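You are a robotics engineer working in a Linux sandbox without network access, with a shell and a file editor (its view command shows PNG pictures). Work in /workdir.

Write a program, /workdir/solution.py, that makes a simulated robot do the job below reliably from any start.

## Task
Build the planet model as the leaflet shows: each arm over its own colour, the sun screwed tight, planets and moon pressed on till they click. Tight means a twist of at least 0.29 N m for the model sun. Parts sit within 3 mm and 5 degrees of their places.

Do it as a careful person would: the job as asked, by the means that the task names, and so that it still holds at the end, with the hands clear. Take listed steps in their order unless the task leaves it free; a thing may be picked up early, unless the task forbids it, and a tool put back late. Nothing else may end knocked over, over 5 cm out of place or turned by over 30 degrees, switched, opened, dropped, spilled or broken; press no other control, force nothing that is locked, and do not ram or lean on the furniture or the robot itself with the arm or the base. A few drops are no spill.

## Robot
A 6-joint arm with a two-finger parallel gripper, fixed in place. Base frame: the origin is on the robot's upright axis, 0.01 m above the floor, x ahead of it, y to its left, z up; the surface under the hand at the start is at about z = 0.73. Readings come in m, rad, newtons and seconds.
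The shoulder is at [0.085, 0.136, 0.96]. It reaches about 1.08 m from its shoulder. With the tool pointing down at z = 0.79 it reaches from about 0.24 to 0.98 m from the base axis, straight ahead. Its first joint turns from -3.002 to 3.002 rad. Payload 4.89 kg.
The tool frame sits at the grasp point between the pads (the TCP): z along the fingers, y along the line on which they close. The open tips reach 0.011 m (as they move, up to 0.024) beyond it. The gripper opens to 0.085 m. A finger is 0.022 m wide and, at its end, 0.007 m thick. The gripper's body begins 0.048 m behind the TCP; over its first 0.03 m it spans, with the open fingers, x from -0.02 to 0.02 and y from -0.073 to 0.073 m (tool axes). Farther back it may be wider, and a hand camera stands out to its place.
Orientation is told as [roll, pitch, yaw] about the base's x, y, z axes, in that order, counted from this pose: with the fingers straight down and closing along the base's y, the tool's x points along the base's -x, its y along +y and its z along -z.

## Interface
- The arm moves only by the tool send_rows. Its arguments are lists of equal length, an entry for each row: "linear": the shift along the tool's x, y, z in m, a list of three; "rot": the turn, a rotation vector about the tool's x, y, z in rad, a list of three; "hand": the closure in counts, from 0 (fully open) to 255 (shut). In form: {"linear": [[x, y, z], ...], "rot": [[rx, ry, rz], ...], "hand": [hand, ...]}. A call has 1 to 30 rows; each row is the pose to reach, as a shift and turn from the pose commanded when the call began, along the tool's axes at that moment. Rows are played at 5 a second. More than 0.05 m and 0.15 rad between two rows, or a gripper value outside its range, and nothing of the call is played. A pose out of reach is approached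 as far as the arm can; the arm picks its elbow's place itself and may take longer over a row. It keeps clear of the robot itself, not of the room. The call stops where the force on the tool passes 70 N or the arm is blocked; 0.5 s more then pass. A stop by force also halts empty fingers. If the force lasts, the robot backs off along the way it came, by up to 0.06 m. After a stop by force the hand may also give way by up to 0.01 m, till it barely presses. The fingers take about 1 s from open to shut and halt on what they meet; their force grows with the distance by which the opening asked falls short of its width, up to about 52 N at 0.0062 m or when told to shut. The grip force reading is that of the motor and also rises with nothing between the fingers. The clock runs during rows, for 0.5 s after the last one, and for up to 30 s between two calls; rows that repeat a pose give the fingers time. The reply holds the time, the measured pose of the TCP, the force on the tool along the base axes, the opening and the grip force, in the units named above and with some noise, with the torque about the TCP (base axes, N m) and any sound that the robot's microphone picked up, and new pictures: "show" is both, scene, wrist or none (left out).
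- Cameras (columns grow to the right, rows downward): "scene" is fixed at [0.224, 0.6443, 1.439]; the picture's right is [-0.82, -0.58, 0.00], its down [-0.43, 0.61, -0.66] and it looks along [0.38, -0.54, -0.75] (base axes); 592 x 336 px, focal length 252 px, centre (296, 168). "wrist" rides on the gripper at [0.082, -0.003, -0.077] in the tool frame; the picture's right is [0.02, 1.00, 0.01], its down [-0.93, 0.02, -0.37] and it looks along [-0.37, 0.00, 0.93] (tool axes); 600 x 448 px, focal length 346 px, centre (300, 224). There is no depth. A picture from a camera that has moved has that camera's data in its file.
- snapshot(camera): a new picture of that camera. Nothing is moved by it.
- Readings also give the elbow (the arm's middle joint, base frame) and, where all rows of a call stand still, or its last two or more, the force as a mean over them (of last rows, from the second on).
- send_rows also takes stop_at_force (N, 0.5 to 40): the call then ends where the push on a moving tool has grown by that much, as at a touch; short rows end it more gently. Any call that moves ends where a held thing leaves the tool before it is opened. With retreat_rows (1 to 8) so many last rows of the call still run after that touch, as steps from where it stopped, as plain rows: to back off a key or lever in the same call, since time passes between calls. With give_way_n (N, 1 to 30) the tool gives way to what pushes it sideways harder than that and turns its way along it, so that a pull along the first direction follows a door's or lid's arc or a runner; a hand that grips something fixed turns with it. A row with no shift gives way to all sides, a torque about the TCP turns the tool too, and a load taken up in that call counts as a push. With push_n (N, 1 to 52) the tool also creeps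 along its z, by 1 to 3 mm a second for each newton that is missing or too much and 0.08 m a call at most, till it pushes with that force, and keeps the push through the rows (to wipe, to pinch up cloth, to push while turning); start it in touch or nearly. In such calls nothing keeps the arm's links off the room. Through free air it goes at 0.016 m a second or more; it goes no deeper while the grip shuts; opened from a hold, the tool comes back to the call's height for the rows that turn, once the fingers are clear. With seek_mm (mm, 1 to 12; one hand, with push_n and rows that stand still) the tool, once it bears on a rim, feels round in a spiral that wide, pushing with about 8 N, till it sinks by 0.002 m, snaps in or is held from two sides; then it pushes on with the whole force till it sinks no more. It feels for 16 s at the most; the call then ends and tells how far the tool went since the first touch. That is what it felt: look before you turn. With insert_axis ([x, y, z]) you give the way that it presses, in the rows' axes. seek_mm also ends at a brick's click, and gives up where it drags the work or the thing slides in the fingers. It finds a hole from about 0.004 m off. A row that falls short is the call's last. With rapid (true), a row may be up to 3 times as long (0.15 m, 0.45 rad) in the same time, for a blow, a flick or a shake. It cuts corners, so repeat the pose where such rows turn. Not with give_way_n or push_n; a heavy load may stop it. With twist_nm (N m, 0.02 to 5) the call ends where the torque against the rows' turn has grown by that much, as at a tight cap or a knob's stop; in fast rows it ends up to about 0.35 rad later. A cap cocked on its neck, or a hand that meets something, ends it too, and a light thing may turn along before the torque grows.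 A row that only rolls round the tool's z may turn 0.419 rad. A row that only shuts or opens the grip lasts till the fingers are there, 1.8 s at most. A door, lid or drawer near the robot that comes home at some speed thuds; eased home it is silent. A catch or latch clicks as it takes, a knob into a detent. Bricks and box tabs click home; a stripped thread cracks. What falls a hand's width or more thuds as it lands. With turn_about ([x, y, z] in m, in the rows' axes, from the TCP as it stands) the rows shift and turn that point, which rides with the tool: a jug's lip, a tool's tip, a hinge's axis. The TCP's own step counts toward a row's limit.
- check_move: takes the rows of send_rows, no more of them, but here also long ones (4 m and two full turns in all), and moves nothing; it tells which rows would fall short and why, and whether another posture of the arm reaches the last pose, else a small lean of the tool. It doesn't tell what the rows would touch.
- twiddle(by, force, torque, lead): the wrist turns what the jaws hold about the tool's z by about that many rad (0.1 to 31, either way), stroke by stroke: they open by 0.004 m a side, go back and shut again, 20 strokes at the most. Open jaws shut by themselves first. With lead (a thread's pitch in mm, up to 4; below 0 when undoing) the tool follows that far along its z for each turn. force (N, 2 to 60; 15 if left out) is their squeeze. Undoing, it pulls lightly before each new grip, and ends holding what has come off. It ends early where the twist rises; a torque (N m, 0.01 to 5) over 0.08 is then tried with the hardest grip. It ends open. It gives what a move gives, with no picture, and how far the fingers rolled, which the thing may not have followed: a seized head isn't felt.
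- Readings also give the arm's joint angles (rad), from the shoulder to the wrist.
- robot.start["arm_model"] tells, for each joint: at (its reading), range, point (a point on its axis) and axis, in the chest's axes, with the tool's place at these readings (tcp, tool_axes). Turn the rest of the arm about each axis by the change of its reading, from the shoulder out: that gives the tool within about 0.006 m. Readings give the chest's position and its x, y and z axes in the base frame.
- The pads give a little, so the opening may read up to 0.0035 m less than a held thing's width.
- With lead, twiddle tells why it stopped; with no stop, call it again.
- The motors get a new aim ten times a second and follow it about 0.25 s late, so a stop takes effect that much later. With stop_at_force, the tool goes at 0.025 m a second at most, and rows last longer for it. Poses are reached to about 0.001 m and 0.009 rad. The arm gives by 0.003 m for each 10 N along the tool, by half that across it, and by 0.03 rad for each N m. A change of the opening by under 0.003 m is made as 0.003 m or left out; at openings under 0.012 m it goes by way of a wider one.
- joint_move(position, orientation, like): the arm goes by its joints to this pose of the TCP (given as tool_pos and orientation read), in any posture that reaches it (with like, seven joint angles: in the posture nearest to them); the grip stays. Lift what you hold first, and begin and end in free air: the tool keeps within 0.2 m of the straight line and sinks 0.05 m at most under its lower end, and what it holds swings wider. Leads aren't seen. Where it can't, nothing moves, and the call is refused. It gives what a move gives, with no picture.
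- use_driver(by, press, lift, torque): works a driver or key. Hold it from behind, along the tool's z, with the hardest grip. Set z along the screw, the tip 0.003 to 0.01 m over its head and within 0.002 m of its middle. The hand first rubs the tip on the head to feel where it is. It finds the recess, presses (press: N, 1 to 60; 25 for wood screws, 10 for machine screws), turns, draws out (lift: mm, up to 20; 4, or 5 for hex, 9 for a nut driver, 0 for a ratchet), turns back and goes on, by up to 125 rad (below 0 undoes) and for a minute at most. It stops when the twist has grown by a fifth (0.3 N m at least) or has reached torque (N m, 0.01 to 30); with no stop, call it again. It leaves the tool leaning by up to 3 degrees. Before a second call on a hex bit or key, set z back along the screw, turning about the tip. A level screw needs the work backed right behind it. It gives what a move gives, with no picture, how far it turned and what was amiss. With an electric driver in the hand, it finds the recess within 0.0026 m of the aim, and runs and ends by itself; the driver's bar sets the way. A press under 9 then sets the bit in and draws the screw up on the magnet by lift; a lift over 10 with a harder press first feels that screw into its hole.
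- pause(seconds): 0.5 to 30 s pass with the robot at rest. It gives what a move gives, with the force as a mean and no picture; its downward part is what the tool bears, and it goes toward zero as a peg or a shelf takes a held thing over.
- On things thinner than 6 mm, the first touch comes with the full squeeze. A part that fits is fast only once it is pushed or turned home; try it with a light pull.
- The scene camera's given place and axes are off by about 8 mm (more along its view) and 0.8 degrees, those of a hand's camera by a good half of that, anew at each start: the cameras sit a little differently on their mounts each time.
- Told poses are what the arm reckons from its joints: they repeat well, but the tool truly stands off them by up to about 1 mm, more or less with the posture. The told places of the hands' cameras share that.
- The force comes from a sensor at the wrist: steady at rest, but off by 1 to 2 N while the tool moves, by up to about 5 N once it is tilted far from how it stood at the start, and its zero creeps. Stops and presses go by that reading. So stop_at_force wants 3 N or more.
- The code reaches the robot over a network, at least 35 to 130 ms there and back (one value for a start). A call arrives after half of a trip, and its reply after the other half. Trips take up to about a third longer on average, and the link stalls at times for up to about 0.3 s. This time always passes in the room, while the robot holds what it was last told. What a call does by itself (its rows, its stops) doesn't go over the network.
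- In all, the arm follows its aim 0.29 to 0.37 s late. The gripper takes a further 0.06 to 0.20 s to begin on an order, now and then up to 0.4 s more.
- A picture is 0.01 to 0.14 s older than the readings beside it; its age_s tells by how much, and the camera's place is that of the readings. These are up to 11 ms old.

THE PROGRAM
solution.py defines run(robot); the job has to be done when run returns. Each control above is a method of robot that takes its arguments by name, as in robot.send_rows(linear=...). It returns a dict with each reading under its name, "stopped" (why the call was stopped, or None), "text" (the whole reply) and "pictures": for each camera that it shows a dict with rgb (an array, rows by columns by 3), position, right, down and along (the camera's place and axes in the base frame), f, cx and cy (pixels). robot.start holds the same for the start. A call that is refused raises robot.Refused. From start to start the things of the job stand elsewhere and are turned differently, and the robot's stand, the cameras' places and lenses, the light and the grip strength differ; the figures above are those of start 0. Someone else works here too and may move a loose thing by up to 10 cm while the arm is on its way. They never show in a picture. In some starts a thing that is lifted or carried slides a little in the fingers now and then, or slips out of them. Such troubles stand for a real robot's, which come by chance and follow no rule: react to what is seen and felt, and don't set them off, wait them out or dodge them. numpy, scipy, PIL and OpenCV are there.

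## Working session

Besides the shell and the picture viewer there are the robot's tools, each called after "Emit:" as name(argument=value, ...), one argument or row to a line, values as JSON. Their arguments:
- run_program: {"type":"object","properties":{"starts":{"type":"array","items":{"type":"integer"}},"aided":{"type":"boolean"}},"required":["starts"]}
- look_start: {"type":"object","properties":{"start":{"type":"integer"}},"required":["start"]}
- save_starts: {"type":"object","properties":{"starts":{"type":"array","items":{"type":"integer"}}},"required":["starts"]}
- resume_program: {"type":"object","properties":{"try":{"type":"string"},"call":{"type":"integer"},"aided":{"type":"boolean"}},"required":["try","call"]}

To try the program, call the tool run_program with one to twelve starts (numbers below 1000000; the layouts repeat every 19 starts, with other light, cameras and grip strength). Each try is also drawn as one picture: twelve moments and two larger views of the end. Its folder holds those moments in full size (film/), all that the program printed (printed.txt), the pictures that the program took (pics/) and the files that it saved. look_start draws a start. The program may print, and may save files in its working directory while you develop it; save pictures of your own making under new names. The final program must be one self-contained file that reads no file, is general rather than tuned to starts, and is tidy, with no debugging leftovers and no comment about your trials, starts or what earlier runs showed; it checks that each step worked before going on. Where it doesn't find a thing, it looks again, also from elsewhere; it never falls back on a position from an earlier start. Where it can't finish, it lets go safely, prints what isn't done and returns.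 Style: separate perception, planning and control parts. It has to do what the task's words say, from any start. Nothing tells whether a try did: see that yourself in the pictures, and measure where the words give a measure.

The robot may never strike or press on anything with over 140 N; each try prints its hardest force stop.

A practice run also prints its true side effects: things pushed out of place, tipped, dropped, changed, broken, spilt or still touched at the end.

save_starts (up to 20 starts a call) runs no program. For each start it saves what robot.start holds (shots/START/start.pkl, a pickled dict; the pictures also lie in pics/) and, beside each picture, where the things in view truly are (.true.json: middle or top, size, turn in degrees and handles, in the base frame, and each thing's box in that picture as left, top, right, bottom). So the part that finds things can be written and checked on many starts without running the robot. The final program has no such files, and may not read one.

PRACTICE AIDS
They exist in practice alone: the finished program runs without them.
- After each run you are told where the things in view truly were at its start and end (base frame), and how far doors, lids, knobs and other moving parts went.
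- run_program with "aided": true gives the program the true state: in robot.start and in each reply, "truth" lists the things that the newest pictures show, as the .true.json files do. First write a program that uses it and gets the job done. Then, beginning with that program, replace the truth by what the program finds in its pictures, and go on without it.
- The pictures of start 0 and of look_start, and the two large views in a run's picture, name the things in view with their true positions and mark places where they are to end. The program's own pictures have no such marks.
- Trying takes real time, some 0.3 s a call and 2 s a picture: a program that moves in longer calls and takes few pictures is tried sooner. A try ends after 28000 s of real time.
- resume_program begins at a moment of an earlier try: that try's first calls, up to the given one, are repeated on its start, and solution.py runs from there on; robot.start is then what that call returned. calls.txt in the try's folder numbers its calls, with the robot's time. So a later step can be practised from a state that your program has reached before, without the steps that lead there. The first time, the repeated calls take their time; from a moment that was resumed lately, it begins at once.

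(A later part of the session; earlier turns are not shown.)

View /workdir/tmp/m_scene0.png

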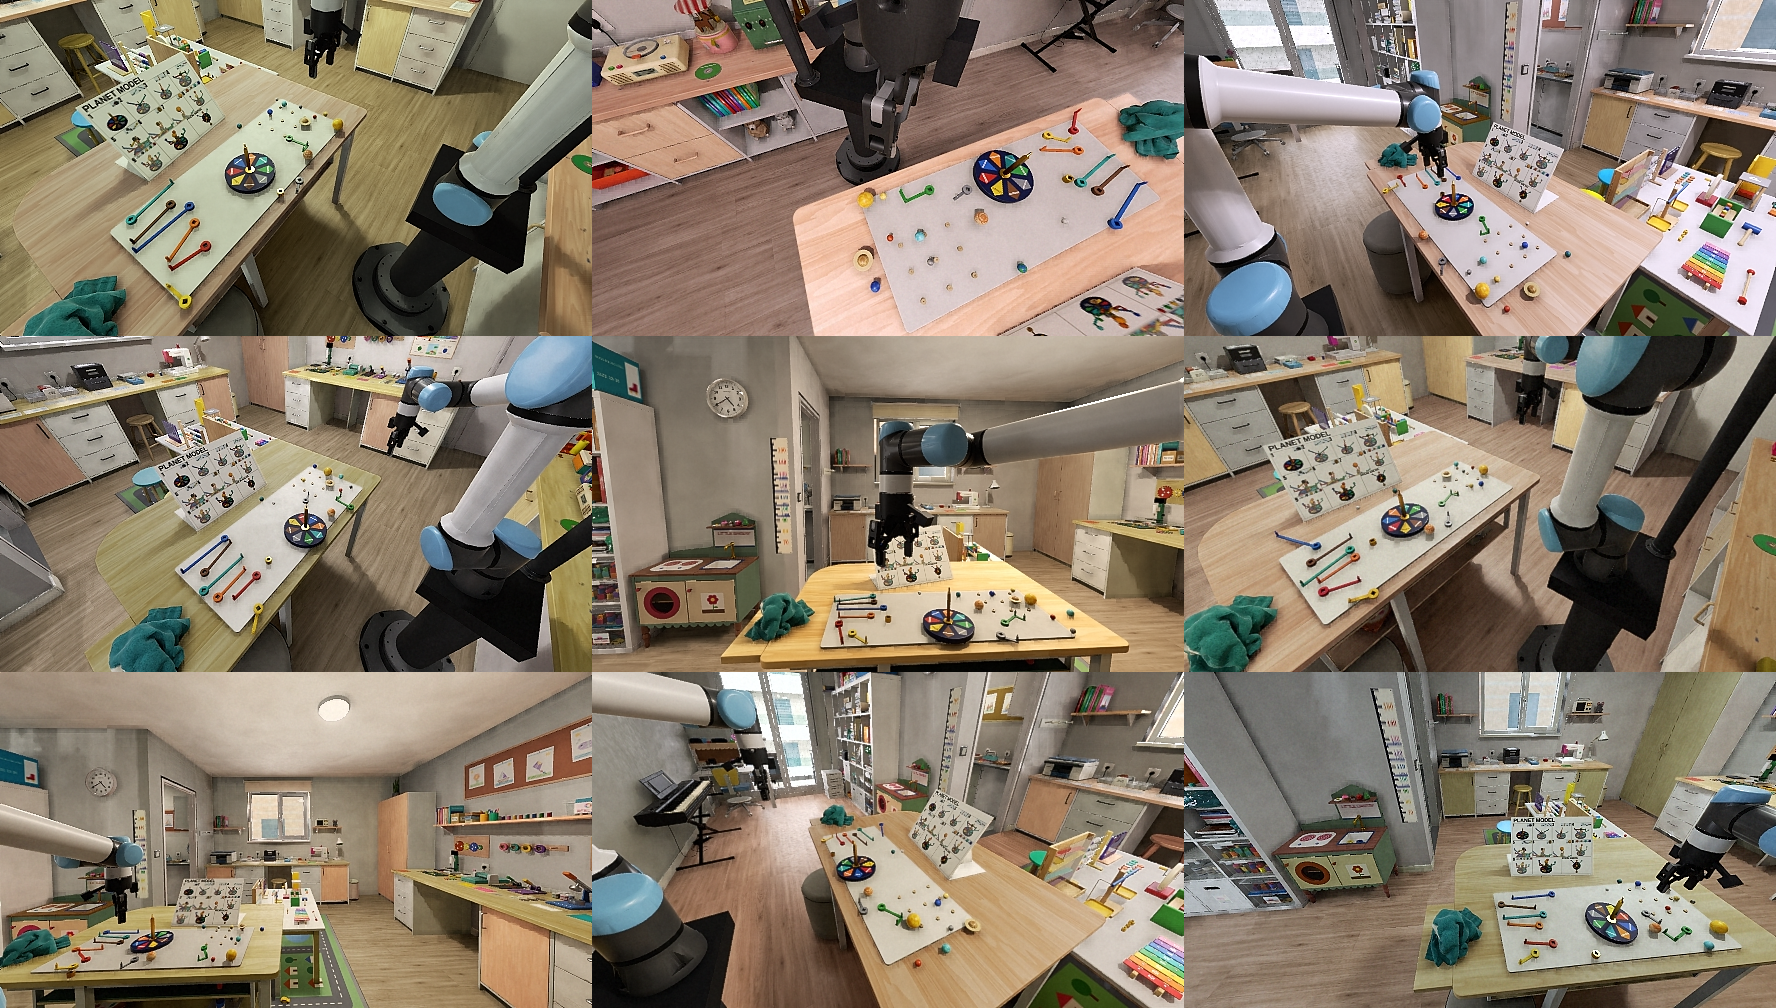

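View /workdir/tmp/m_wrist0.png

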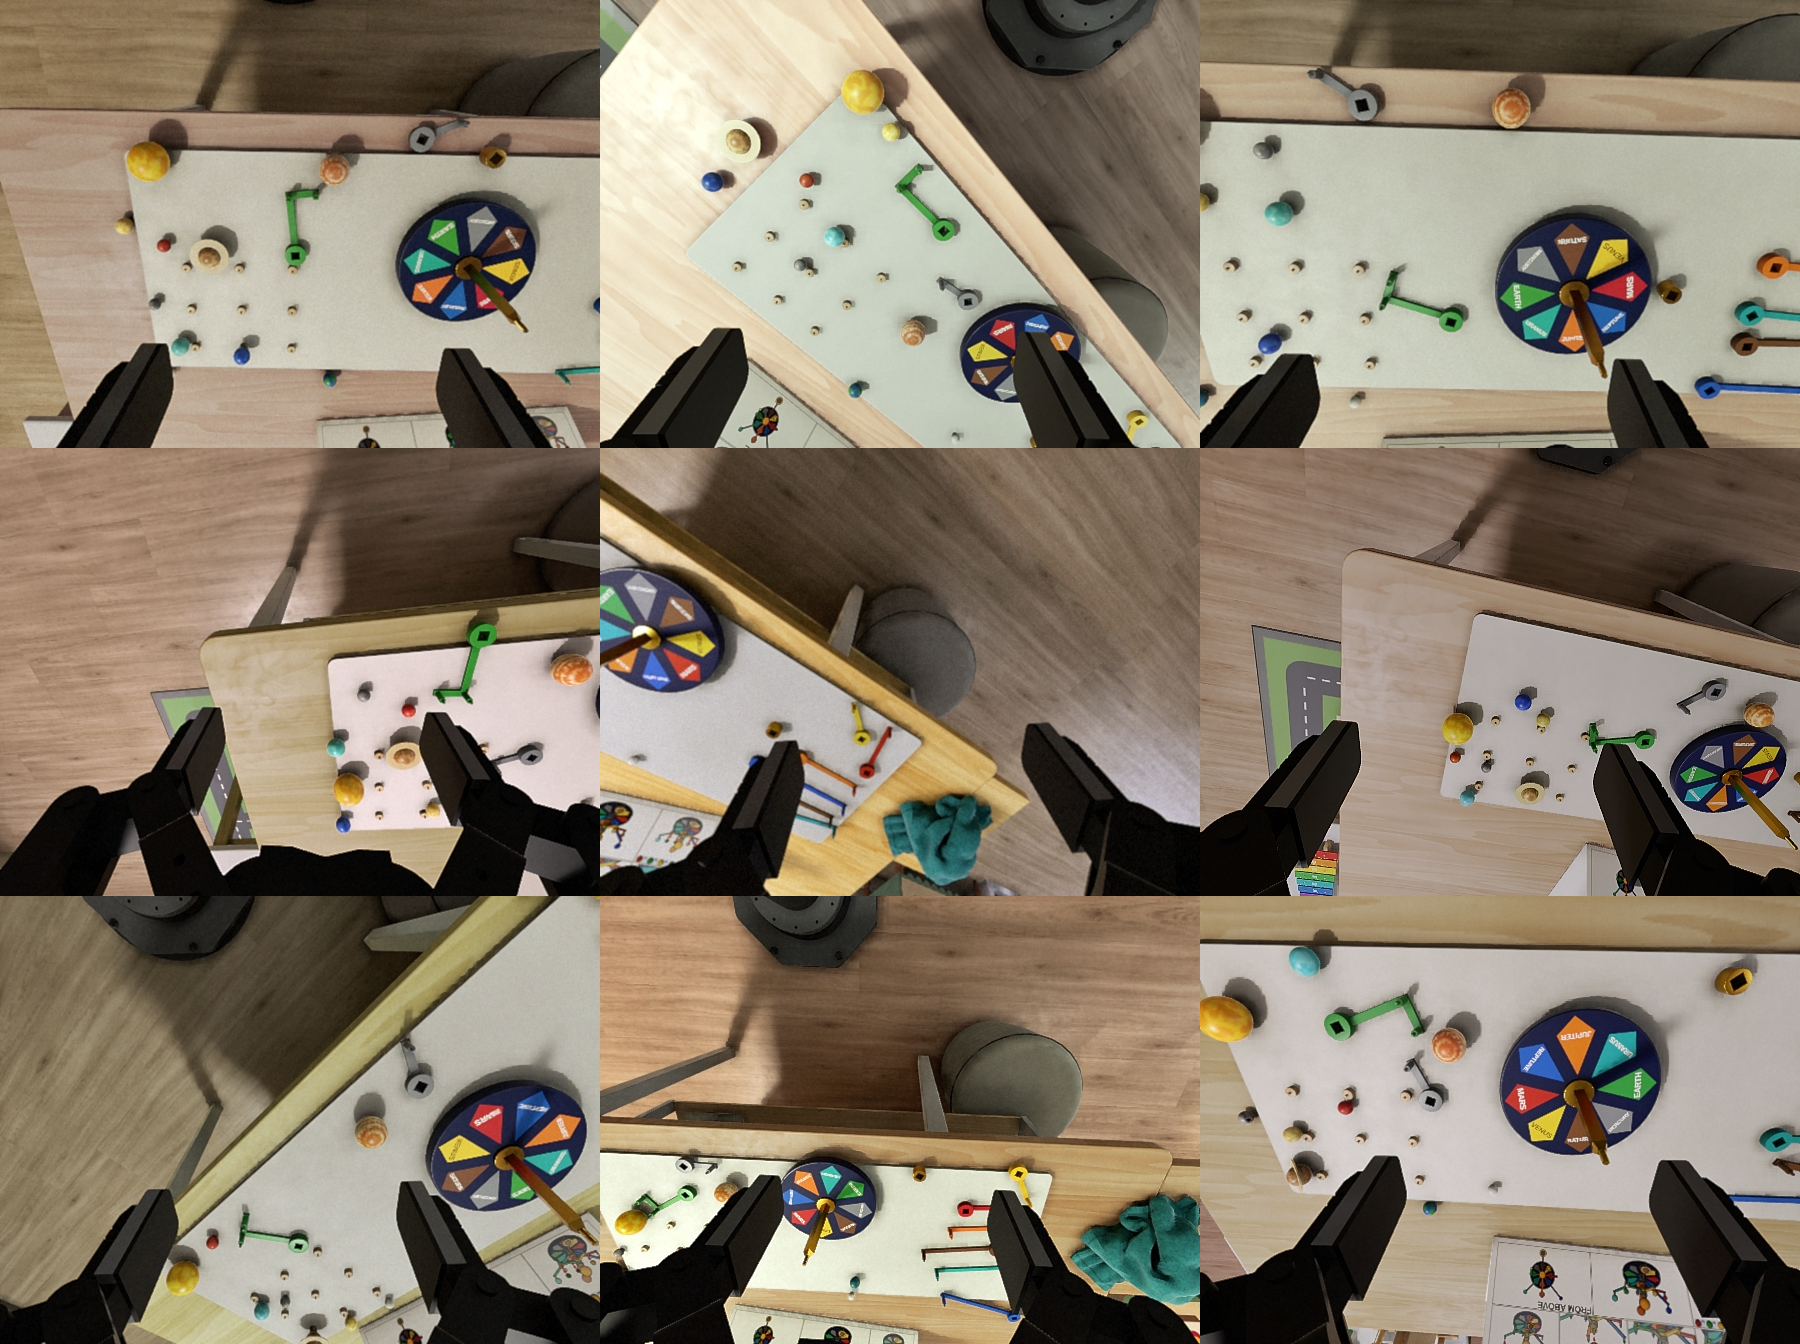

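```bash
cd /workdir && cat > tmp/mounts.py <<'E'
import json,pickle,numpy as np
from scipy.spatial.transform import Rotation as R
np.set_printoptions(precision=3,suppress=True,linewidth=200)
R0=np.diag([-1.,1,-1])
for i in range(19):
    d=pickle.load(open(f'shots/{i}/start.pkl','rb'))
    Rt=R.from_euler('xyz',d['orientation']).as_matrix()@R0
    p=d['pictures']['wrist']; s=d['pictures']['scene']
    print(i,d['orientation'],Rt.T@(p['position']-d['tool_pos']),Rt.T@p['along'],p['f'],p['rgb'].shape,'|',s['f'],s['rgb'].shape,np.array(d['joint angles']))
E
python3 tmp/mounts.py
python3 -c "
import json,pickle,numpy as np
for i in range(19):
    seen={}
    for c in ['scene','wrist']:
        for t in json.load(open(f'shots/{i}/pics/000_{c}.true.json'))['things']:
            seen[(t['name'],tuple(t['centre']))]=t
    print(i,len(seen),'maxr %.3f'%max(np.hypot(*t['centre'][:2]) for t in seen.values()),[(t['name'],t['size'][0],t['tilt']) for t in seen.values() if t['tilt']>0], [(t['name'],t['size']) for t in seen.values() if t['name'].split()[-1] in ('moon','sun','mercury','venus')], set(t['name'] for t in seen.values() if not t['name'].startswith(('planet','model','brass'))))
"
```

```text
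0 [0.001, 0.002, 0.0] [ 0.083 -0.004 -0.078] [-0.369  0.001  0.929] 345.6 (448, 600, 3) | 252.4 (336, 592, 3) [-0.183 -0.035  0.     1.745  1.709  1.571 -0.183]
1 [0.0, 0.0, -0.001] [ 0.081  0.001 -0.081] [-0.372  0.01   0.928] 354.2 (448, 600, 3) | 192.8 (336, 592, 3) [-1.26   0.127  0.     1.597  1.723  1.571 -1.258]
2 [0.003, 0.0, 0.0] [ 0.076  0.004 -0.078] [-0.358  0.019  0.934] 366.0 (448, 600, 3) | 248.7 (336, 592, 3) [0.051 0.017 0.    1.827 1.845 1.567 0.051]
3 [0.0, 0.0, 0.0] [ 0.08  -0.004 -0.083] [-0.464 -0.053  0.884] 299.1 (448, 600, 3) | 215.8 (336, 592, 3) [-0.782  0.049  0.     1.901  1.95   1.571 -0.782]
4 [0.0, -0.002, -0.002] [ 0.077 -0.006 -0.081] [-0.439  0.036  0.898] 303.6 (448, 600, 3) | 242.0 (336, 592, 3) [-0.08   0.119  0.     1.548  1.669  1.571 -0.08 ]
5 [-0.002, 0.004, -0.002] [ 0.077 -0.005 -0.081] [-0.433  0.067  0.899] 319.3 (448, 600, 3) | 272.4 (336, 592, 3) [-0.815 -0.11   0.     1.812  1.702  1.574 -0.815]
6 [0.0, 0.0, 0.0] [ 0.084  0.005 -0.081] [-0.46  -0.003  0.888] 323.3 (448, 600, 3) | 192.9 (336, 592, 3) [ 0.599 -0.175  0.     2.108  1.934  1.571  0.599]
7 [0.0, 0.0, 0.0] [ 0.077  0.005 -0.075] [-0.423  0.002  0.906] 302.0 (448, 600, 3) | 208.4 (336, 592, 3) [ 0.579 -0.182  0.     1.871  1.688  1.571  0.579]
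8 [0.0, 0.002, 0.002] [ 0.081 -0.003 -0.076] [-0.496 -0.061  0.866] 302.2 (448, 600, 3) | 199.0 (336, 592, 3) [-0.222  0.023  0.     1.868  1.89   1.571 -0.223]
9 [0.0, -0.002, 0.0] [ 0.086  0.005 -0.084] [-0.48   0.066  0.875] 357.1 (448, 600, 3) | 219.8 (336, 592, 3) [ 0.162 -0.096  0.     1.878  1.784  1.571  0.162]
10 [-0.002, 0.0, 0.0] [ 0.086 -0.004 -0.084] [-0.373 -0.01   0.928] 369.5 (448, 600, 3) | 262.0 (336, 592, 3) [-0.784 -0.096  0.     1.817  1.721  1.573 -0.785]
11 [0.002, 0.002, -0.003] [ 0.08  -0.003 -0.081] [-0.484  0.01   0.875] 325.9 (448, 600, 3) | 209.9 (336, 592, 3) [ 0.625 -0.08   0.     1.957  1.876  1.569  0.628]
12 [0.0, 0.0, 0.0] [ 0.083 -0.004 -0.081] [-0.369  0.013  0.929] 320.7 (448, 600, 3) | 180.2 (336, 592, 3) [0.499 0.049 0.    1.78  1.827 1.571 0.499]
13 [0.0, 0.002, 0.0] [ 0.083  0.001 -0.08 ] [-0.378 -0.038  0.925] 341.4 (448, 600, 3) | 217.3 (336, 592, 3) [-1.002  0.216  0.     1.449  1.663  1.571 -1.002]
14 [0.0, 0.0, 0.0] [ 0.084  0.005 -0.079] [-0.396 -0.038  0.917] 325.7 (448, 600, 3) | 249.0 (336, 592, 3) [-1.929 -0.11   0.     1.883  1.773  1.571 -1.929]
15 [0.0, 0.0, 0.0] [ 0.076 -0.002 -0.078] [-0.451  0.071  0.89 ] 360.0 (448, 600, 3) | 266.6 (336, 592, 3) [-0.735 -0.267  0.     2.128  1.861  1.571 -0.735]
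16 [0.0, 0.0, 0.0] [ 0.08  -0.007 -0.079] [-0.371 -0.052  0.927] 326.7 (448, 600, 3) | 240.1 (336, 592, 3) [ 0.719 -0.04   0.     1.785  1.745  1.571  0.719]
17 [0.0, 0.0, 0.0] [ 0.082  0.004 -0.081] [-0.387 -0.046  0.921] 367.9 (448, 600, 3) | 223.1 (336, 592, 3) [0.812 0.131 0.    1.571 1.702 1.571 0.812]
18 [0.001, 0.002, 0.0] [ 0.076 -0.007 -0.08 ] [-0.499 -0.047  0.865] 347.5 (448, 600, 3) | 251.4 (336, 592, 3) [ 0.457 -0.169  0.     2.063  1.894  1.569  0.456]
0 16 maxr 1.023 [] [] set()
1 16 maxr 1.014 [] [] set()
2 16 maxr 0.966 [('planet arm', 0.08, 11)] [] set()
3 16 maxr 0.964 [('planet arm', 0.084, 13)] [('planet venus', [0.021, 0.021, 0.022])] set()
4 15 maxr 1.057 [('planet uranus', 0.025, 49)] [('model moon', [0.016, 0.016, 0.016]), ('model sun', [0.047, 0.047, 0.045])] set()
5 16 maxr 1.067 [('planet arm', 0.203, 4), ('planet arm', 0.083, 20)] [('planet venus', [0.021, 0.021, 0.022])] set()
6 16 maxr 0.915 [] [('planet venus', [0.021, 0.021, 0.022]), ('planet mercury', [0.018, 0.018, 0.018])] set()
7 16 maxr 1.027 [('planet arm', 0.194, 4), ('planet neptune', 0.023, 153)] [] set()
8 16 maxr 0.869 [('planet saturn', 0.05, 43)] [('planet venus', [0.02, 0.02, 0.022])] set()
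9 16 maxr 0.989 [('planet neptune', 0.024, 50), ('planet saturn', 0.05, 26)] [('planet venus', [0.02, 0.02, 0.022])] set()
10 16 maxr 1.014 [('planet saturn', 0.049, 43)] [('planet venus', [0.02, 0.02, 0.021])] set()
11 16 maxr 1.005 [] [('model moon', [0.016, 0.016, 0.016]), ('model sun', [0.046, 0.046, 0.045])] set()
12 16 maxr 1.049 [] [('planet venus', [0.02, 0.02, 0.022])] set()
13 16 maxr 1.037 [] [('planet venus', [0.02, 0.02, 0.021])] set()
14 16 maxr 0.974 [('planet uranus', 0.025, 90), ('planet saturn', 0.051, 26), ('planet earth', 0.021, 90)] [] set()
15 16 maxr 0.981 [('planet neptune', 0.024, 50), ('planet mars', 0.018, 96), ('planet earth', 0.021, 90)] [] set()
16 16 maxr 0.976 [] [('planet venus', [0.021, 0.021, 0.022])] set()
17 16 maxr 1.035 [] [('planet venus', [0.021, 0.021, 0.023]), ('planet mercury', [0.018, 0.018, 0.018])] set()
18 16 maxr 1.053 [('planet earth', 0.022, 59)] [('planet venus', [0.021, 0.021, 0.023])] set()
```

View /workdir/tmp/m_scene1.png

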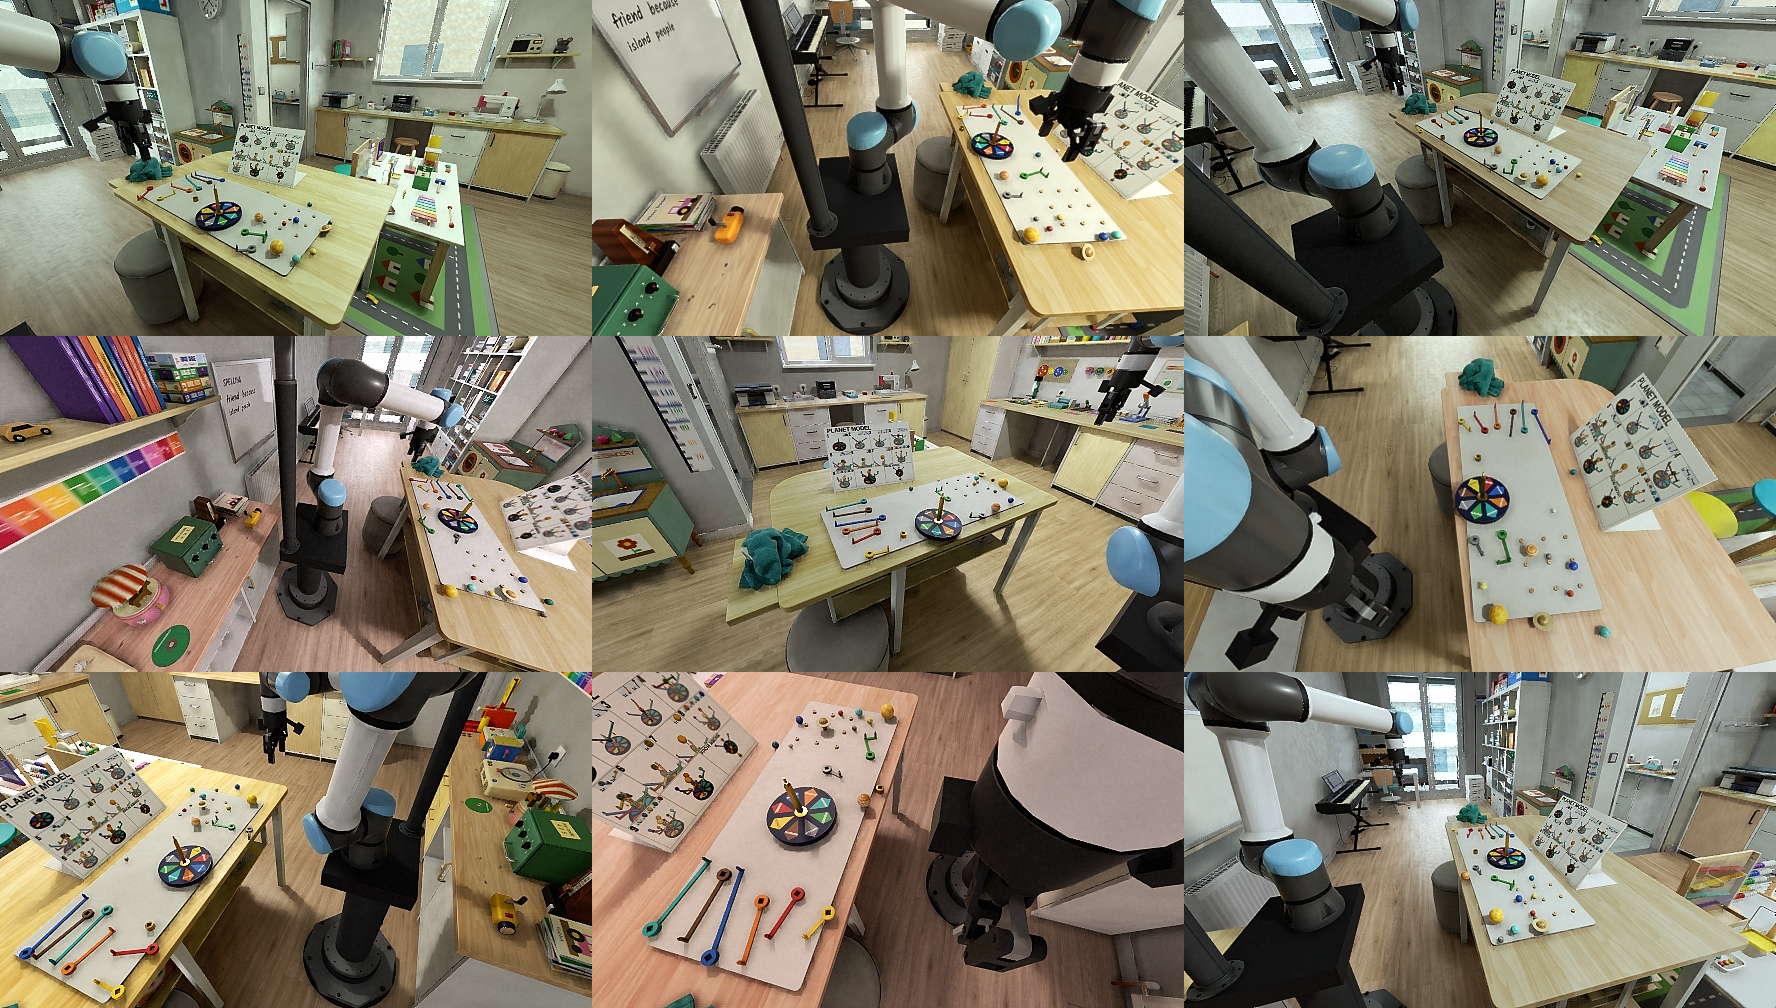

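```bash
cd /workdir && mkdir -p dev && cat > dev/base0.py <<'E'
import numpy as np, cv2, pickle, time
from scipy.spatial.transform import Rotation as Rot
np.set_printoptions(precision=4,suppress=True,linewidth=200)
R0=np.diag([-1.,1,-1])
def unit(v):
    v=np.asarray(v,float); return v/np.linalg.norm(v)
def down(yaw=0,pitch=0,roll=0):
    return Rot.from_euler('xyz',[roll,pitch,yaw]).as_matrix()@R0
class Arm:
    def __init__(s,robot):
        s.r=robot; s.last=robot.start
        s.p=np.array(robot.start['tool_pos']); s.R=Rot.from_euler('xyz',robot.start['orientation']).as_matrix()@R0
        s.hand=0; s.n=0
        c=robot.start['pictures'].get('wrist') if robot.start.get('pictures') else None
        if c is None: c=robot.snapshot(camera='wrist')['pictures']['wrist']
        s.cp=s.R.T@(c['position']-s.p); s.cR=s.R.T@np.array([c['right'],c['down'],c['along']]).T
    def meas(s):
        return np.array(s.last['tool_pos']),Rot.from_euler('xyz',s.last['orientation']).as_matrix()@R0
    def go(s,p=None,R=None,hand=None,step=0.045,rstep=0.14,hold=0,**kw):
        p=s.p if p is None else np.asarray(p,float); R=s.R if R is None else R
        if hand is not None: s.hand=hand
        while True:
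            d=s.R.T@(p-s.p); rv=Rot.from_matrix(s.R.T@R).as_rotvec()
            n=max(1,int(np.ceil(max(np.linalg.norm(d)/step,np.linalg.norm(rv)/rstep))))
            m=min(n,30-hold)
            fr=[(i+1)/n for i in range(m)]+([1.]*hold if m==n else [])
            s.last=s.r.send_rows(linear=[(d*f).tolist() for f in fr],rot=[(rv*f).tolist() for f in fr],hand=[s.hand]*len(fr),**kw)
            if s.last['stopped'] or 'push_n' in kw or 'give_way_n' in kw:
                s.p,s.R=s.meas(); return s.last
            s.p=s.p+s.R@d*fr[-1]; s.R=s.R@Rot.from_rotvec(rv*fr[-1]).as_matrix()
            if m==n: return s.last
    def cam_at(s,target,dist,yaw=0,pitch=0):
        R=down(yaw,pitch); a=R@s.cR[:,2]
        return np.asarray(target)-a*dist-R@s.cp,R
    def snap(s,name=None,cam='wrist'):
        r=s.r.snapshot(camera=cam); s.last=r
        c=dict(r['pictures'][cam]); c['truth']=r.get('truth'); c['tool_pos']=r['tool_pos']; c['orientation']=r['orientation']
        pickle.dump(c,open(f'v{s.n:03d}_{name}.pkl','wb')); s.n+=1
        return c
E
cat > dev/e1.py <<'E'
def run(robot):
    a=Arm(robot)
    print(robot.start.keys()); print(robot.start.get('truth'))
    for tgt,d in [([1.04,0.27,0.85],0.36),([1.06,0.37,0.89],0.17),([1.06,0.17,0.89],0.17),([1.01,0.37,0.80],0.17),([1.01,0.17,0.80],0.17)]:
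        p,R=a.cam_at(tgt,d+0.03,0,-0.55)
        print(p)
        if d>0.3:
            r=a.go(p,R); print(r['text']); a.snap('leaf')
    p,R=a.cam_at([0.684,0.265,0.8],0.3,0,-0.3); r=a.go(p,R); print(p,r['text']); print(a.snap('stand')['truth'])
    print(a.last['text'])
E
cat dev/base0.py dev/e1.py > solution.py
```

```text
(no output)
```

Emit:
run_program(
  starts=[0],
  aided=true,
)

```text
start 0: the program crashed; ended at 3 s after 2 calls; force stops 0; side effects: none; picture: runs/003_start0/film.png
truly, at the start (base frame, m): planet stand middle [0.684, 0.265, 0.814], turned -140.0 degrees; planet arm middle [0.754, 0.571, 0.753], turned 88.0 degrees; planet arm middle [0.868, 0.542, 0.753], turned -83.0 degrees; planet arm middle [0.797, 0.581, 0.753], turned 97.0 degrees; planet arm middle [0.676, 0.568, 0.753], turned 105.0 degrees; planet arm middle [0.617, 0.588, 0.753], turned 74.0 degrees; planet arm middle [0.639, 0.046, 0.753], turned -174.0 degrees; planet arm middle [0.562, 0.674, 0.753], turned 1.0 degrees; planet arm middle [0.515, 0.206, 0.744], turned 113.0 degrees; brass sleeve middle [0.542, 0.273, 0.748], turned -33.0 degrees; planet neptune middle [0.838, -0.039, 0.76], turned -90.0 degrees; planet uranus middle [0.829, -0.132, 0.753], turned 93.0 degrees; planet saturn middle [0.675, -0.074, 0.755], turned 154.0 degrees; planet jupiter middle [0.558, 0.083, 0.758], turned -77.0 degrees; planet mars middle [0.665, -0.136, 0.748], turned -13.0 degrees; planet earth middle [0.9, 0.095, 0.742], turned -103.0 degrees
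truly, at the end (base frame, m): planet stand middle [0.684, 0.265, 0.814], turned -140.0 degrees; planet arm middle [0.754, 0.571, 0.753], turned 88.0 degrees; planet arm middle [0.868, 0.542, 0.753], turned -83.0 degrees; planet arm middle [0.797, 0.581, 0.753], turned 97.0 degrees; planet arm middle [0.676, 0.568, 0.753], turned 105.0 degrees; planet arm middle [0.617, 0.588, 0.753], turned 74.0 degrees; planet arm middle [0.639, 0.046, 0.753], turned -174.0 degrees; planet arm middle [0.562, 0.674, 0.753], turned 1.0 degrees; planet arm middle [0.515, 0.206, 0.744], turned 113.0 degrees; brass sleeve middle [0.542, 0.273, 0.748], turned -33.0 degrees; planet saturn middle [0.675, -0.074, 0.755], turned 154.0 degrees; planet jupiter middle [0.558, 0.083, 0.758], turned -77.0 degrees; planet earth middle [0.9, 0.095, 0.742], turned -103.0 degrees; model sun middle [0.551, -0.135, 0.762], turned -24.0 degrees; planet leaflet middle [1.075, 0.296, 0.863], turned -84.0 degrees; planet kit board middle [0.712, 0.254, 0.741], turned -90.0 degrees
': [0.101, 0.053, 0.028], 'yaw': -174.0, 'tilt': 0, 'foot_top_z': [0.739, 0.767]}, {'name': 'planet arm', 'centre': [0.562, 0.674, 0.753], 'size': [0.084, 0.029, 0.028], 'yaw': 1.0, 'tilt': 0, 'foot_top_z': [0.739, 0.767]}, {'name': 'planet arm', 'centre': [0.515, 0.206, 0.744], 'size': [0.068, 0.029, 0.028], 'yaw': 113.0, 'tilt': 0, 'foot_top_z': [0.73, 0.758]}, {'name': 'brass sleeve', 'centre': [0.542, 0.273, 0.748], 'size': [0.023, 0.023, 0.018], 'yaw': -33.0, 'tilt': 0, 'foot_top_z': [0.739, 0.757]}, {'name': 'planet neptune', 'centre': [0.838, -0.039, 0.76], 'size': [0.024, 0.024, 0.026], 'yaw': -90.0, 'tilt': 0, 'foot_top_z': [0.747, 0.773]}, {'name': 'planet uranus', 'centre': [0.829, -0.132, 0.753], 'size': [0.025, 0.025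, 0.027], 'yaw': 93.0, 'tilt': 0, 'foot_top_z': [0.739, 0.766]}, {'name': 'planet saturn', 'centre': [0.675, -0.074, 0.755], 'size': [0.051, 0.051, 0.032], 'yaw': 154.0, 'tilt': 0, 'foot_top_z': [0.739, 0.771]}, {'name': 'planet jupiter', 'centre': [0.558, 0.083, 0.758], 'size': [0.035, 0.035, 0.038], 'yaw': -77.0, 'tilt': 0, 'foot_top_z': [0.739, 0.777]}, {'name': 'planet mars', 'centre': [0.665, -0.136, 0.748], 'size': [0.018, 0.018, 0.019], 'yaw': -13.0, 'tilt': 0, 'foot_top_z': [0.739, 0.758]}, {'name': 'planet earth', 'centre': [0.9, 0.095, 0.742], 'size': [0.021, 0.021, 0.023], 'yaw': -103.0, 'tilt': 0, 'foot_top_z': [0.73, 0.753]}]
[0.8389 0.2734 1.0606]
time: 2.5
tool_pos: [0.8385, 0.2739, 1.0611]
orientation: [0.0, -0.546, 0.004]
wrist_force: [0.0, -0.5, 2.7]
ft_torque: [0.07, 0.23, 0.0]
grip_width: 0.085
finger_force: 0.1
joint angles: [0.206, 0.572, 0.0, 1.258, 2.368, 1.676, 0.175]
elbow: [0.284, 0.054, 1.3168]
joints allow a turn about the tool's z of: [2.793, -3.142]
chest position: [0.0, 0.0001, 0.96]
chest axes: [[1.0, 0.0001, 0.0], [-0.0001, 1.0, 0.0], [0.0, 0.0, 1.0]]
Traceback (most recent call last):
  File "solution.py", line 47, in run
    r=a.go(p,R); print(r['text']); a.snap('leaf')
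                                   ~~~~~~^^^^^^^^
  File "solution.py", line 37, in snap
    c=dict(r['pictures'][cam]); c['truth']=r.get('truth'); c['tool_pos']=r['tool_pos']; c['orientation']=r['orientation']
                                                                         ~^^^^^^^^^^^^
KeyError: 'tool_pos'
```

```bash
cd /workdir && sed -i "s/r=s.r.snapshot(camera=cam); s.last=r/r=s.r.snapshot(camera=cam)/; s/c\['tool_pos'\]=r\['tool_pos'\]; c\['orientation'\]=r\['orientation'\]/c['tool_pos']=s.last['tool_pos']; c['orientation']=s.last['orientation']/" dev/base0.py
cat > dev/e1.py <<'E'
def run(robot):
    a=Arm(robot)
    c=np.array([1.075,0.296,0.863]); ry=np.array([-np.sin(0.105),np.cos(0.105),0]); up=np.array([0.5,0.05,0.86])
    for u,v,d in [(0,0,0.36),(0.09,0.06,0.2),(-0.09,0.06,0.2),(-0.09,-0.05,0.2),(0.09,-0.05,0.2)]:
        p,R=a.cam_at(c+u*ry+v*up,d,0.105,-0.55)
        r=a.go(p,R); print(p,r['tool_pos'],r['stopped']); t=a.snap('leaf')['truth']
        print([x for x in t if 'leaflet' in x['name'] or 'board' in x['name']])
    p,R=a.cam_at(c,0.36,0,-0.55); a.go(p,R)
E
cat dev/base0.py dev/e1.py > solution.py
```

```text
(no output)
```

Emit:
run_program(
  starts=[0],
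  aided=true,
)

```text
start 0: the program ran to its end; ended at 13 s after 11 calls; force stops 0; side effects: none; picture: runs/004_start0/film.png
truly, at the start (base frame, m): planet stand middle [0.684, 0.265, 0.814], turned -140.0 degrees; planet arm middle [0.754, 0.571, 0.753], turned 88.0 degrees; planet arm middle [0.868, 0.542, 0.753], turned -83.0 degrees; planet arm middle [0.797, 0.581, 0.753], turned 97.0 degrees; planet arm middle [0.676, 0.568, 0.753], turned 105.0 degrees; planet arm middle [0.617, 0.588, 0.753], turned 74.0 degrees; planet arm middle [0.639, 0.046, 0.753], turned -174.0 degrees; planet arm middle [0.562, 0.674, 0.753], turned 1.0 degrees; planet arm middle [0.515, 0.206, 0.744], turned 113.0 degrees; brass sleeve middle [0.542, 0.273, 0.748], turned -33.0 degrees; planet neptune middle [0.838, -0.039, 0.76], turned -90.0 degrees; planet uranus middle [0.829, -0.132, 0.753], turned 93.0 degrees; planet saturn middle [0.675, -0.074, 0.755], turned 154.0 degrees; planet jupiter middle [0.558, 0.083, 0.758], turned -77.0 degrees; planet mars middle [0.665, -0.136, 0.748], turned -13.0 degrees; planet earth middle [0.9, 0.095, 0.742], turned -103.0 degrees
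truly, at the end (base frame, m): planet stand middle [0.684, 0.265, 0.814], turned -140.0 degrees; planet arm middle [0.754, 0.571, 0.753], turned 88.0 degrees; planet arm middle [0.868, 0.542, 0.753], turned -83.0 degrees; planet arm middle [0.797, 0.581, 0.753], turned 97.0 degrees; planet arm middle [0.676, 0.568, 0.753], turned 105.0 degrees; planet arm middle [0.617, 0.588, 0.753], turned 74.0 degrees; planet arm middle [0.639, 0.046, 0.753], turned -174.0 degrees; planet arm middle [0.562, 0.674, 0.753], turned 1.0 degrees; planet arm middle [0.515, 0.206, 0.744], turned 113.0 degrees; brass sleeve middle [0.542, 0.273, 0.748], turned -33.0 degrees; planet saturn middle [0.675, -0.074, 0.755], turned 154.0 degrees; planet jupiter middle [0.558, 0.083, 0.758], turned -77.0 degrees; planet earth middle [0.9, 0.095, 0.742], turned -103.0 degrees; model sun middle [0.551, -0.135, 0.762], turned -24.0 degrees; planet leaflet middle [1.075, 0.296, 0.863], turned -84.0 degrees; planet kit board middle [0.712, 0.254, 0.741], turned -90.0 degrees
[0.8985 0.2809 1.0556] [0.8981, 0.2815, 1.0557] None
[{'name': 'planet leaflet', 'centre': [1.075, 0.296, 0.863], 'size': [0.42, 0.193, 0.265], 'yaw': -84.0, 'tilt': 0, 'foot_top_z': [0.73, 0.996]}, {'name': 'planet kit board', 'centre': [0.712, 0.254, 0.741], 'size': [0.858, 0.341, 0.021], 'yaw': -90.0, 'tilt': 0, 'foot_top_z': [0.73, 0.752]}]
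[1.0464 0.387  1.0113] [1.0003, 0.3552, 1.0234] None
[{'name': 'planet leaflet', 'centre': [1.075, 0.296, 0.863], 'size': [0.42, 0.193, 0.265], 'yaw': -84.0, 'tilt': 0, 'foot_top_z': [0.73, 0.996]}, {'name': 'planet kit board', 'centre': [0.712, 0.254, 0.741], 'size': [0.858, 0.341, 0.021], 'yaw': -90.0, 'tilt': 0, 'foot_top_z': [0.73, 0.752]}]
[1.0653 0.2079 1.0113] [1.02, 0.1755, 1.0239] None
[{'name': 'planet leaflet', 'centre': [1.075, 0.296, 0.863], 'size': [0.42, 0.193, 0.265], 'yaw': -84.0, 'tilt': 0, 'foot_top_z': [0.73, 0.996]}, {'name': 'planet kit board', 'centre': [0.712, 0.254, 0.741], 'size': [0.858, 0.341, 0.021], 'yaw': -90.0, 'tilt': 0, 'foot_top_z': [0.73, 0.752]}]
[1.0103 0.2024 0.9167] [0.9648, 0.1705, 0.9292] None
[{'name': 'planet leaflet', 'centre': [1.075, 0.296, 0.863], 'size': [0.42, 0.193, 0.265], 'yaw': -84.0, 'tilt': 0, 'foot_top_z': [0.73, 0.996]}, {'name': 'planet kit board', 'centre': [0.712, 0.254, 0.741], 'size': [0.858, 0.341, 0.021], 'yaw': -90.0, 'tilt': 0, 'foot_top_z': [0.73, 0.752]}]
[0.9914 0.3815 0.9167] [0.9464, 0.3486, 0.9294] None
[{'name': 'planet leaflet', 'centre': [1.075, 0.296, 0.863], 'size': [0.42, 0.193, 0.265], 'yaw': -84.0, 'tilt': 0, 'foot_top_z': [0.73, 0.996]}, {'name': 'planet kit board', 'centre': [0.712, 0.254, 0.741], 'size': [0.858, 0.341, 0.021], 'yaw': -90.0, 'tilt': 0, 'foot_top_z': [0.73, 0.752]}]
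```

```bash
cd /workdir && ls -R runs/004_start0 | head -60; cat runs/004_start0/calls.txt; python3 -c "
import cv2,glob,numpy as np
fs=sorted(glob.glob('runs/004_start0/pics/*wrist.png'))
print(fs)
ims=[cv2.resize(cv2.imread(f)[::-1,::-1],None,fx=1.6,fy=1.6,interpolation=cv2.INTER_CUBIC) for f in fs[-4:]]
cv2.imwrite('tmp/a.png',np.vstack([np.hstack(ims[:2]),np.hstack(ims[:1:-1])]))
cv2.imwrite('tmp/b.png',cv2.resize(cv2.imread(fs[-5])[::-1,::-1],None,fx=2.5,fy=2.5,interpolation=cv2.INTER_CUBIC))
"
```

```text
runs/004_start0:
calls.txt
film
film.png
pics
printed.txt
solution.py
v000_leaf.pkl
v001_leaf.pkl
v002_leaf.pkl
v003_leaf.pkl
v004_leaf.pkl

runs/004_start0/film:
00_0s.png
01_0s.png
02_6s.png
03_6s.png
04_6s.png
05_6s.png
06_13s.png
07_13s.png
08_13s.png
09_13s.png
10_13s.png
11_13s.png

runs/004_start0/pics:
000_scene.json
000_scene.png
000_wrist.json
000_wrist.png
002_wrist.json
002_wrist.png
004_wrist.json
004_wrist.png
007_wrist.json
007_wrist.png
009_wrist.json
009_wrist.png
011_wrist.json
011_wrist.png
1 2.7 s send_rows
2 2.7 s snapshot
3 4.4 s send_rows
4 4.4 s snapshot
5 6.1 s send_rows
6 6.2 s snapshot
7 7.5 s send_rows
8 7.5 s snapshot
9 10.2 s send_rows
10 10.2 s snapshot
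11 12.8 s send_rows
['runs/004_start0/pics/000_wrist.png', 'runs/004_start0/pics/002_wrist.png', 'runs/004_start0/pics/004_wrist.png', 'runs/004_start0/pics/007_wrist.png', 'runs/004_start0/pics/009_wrist.png', 'runs/004_start0/pics/011_wrist.png']
```

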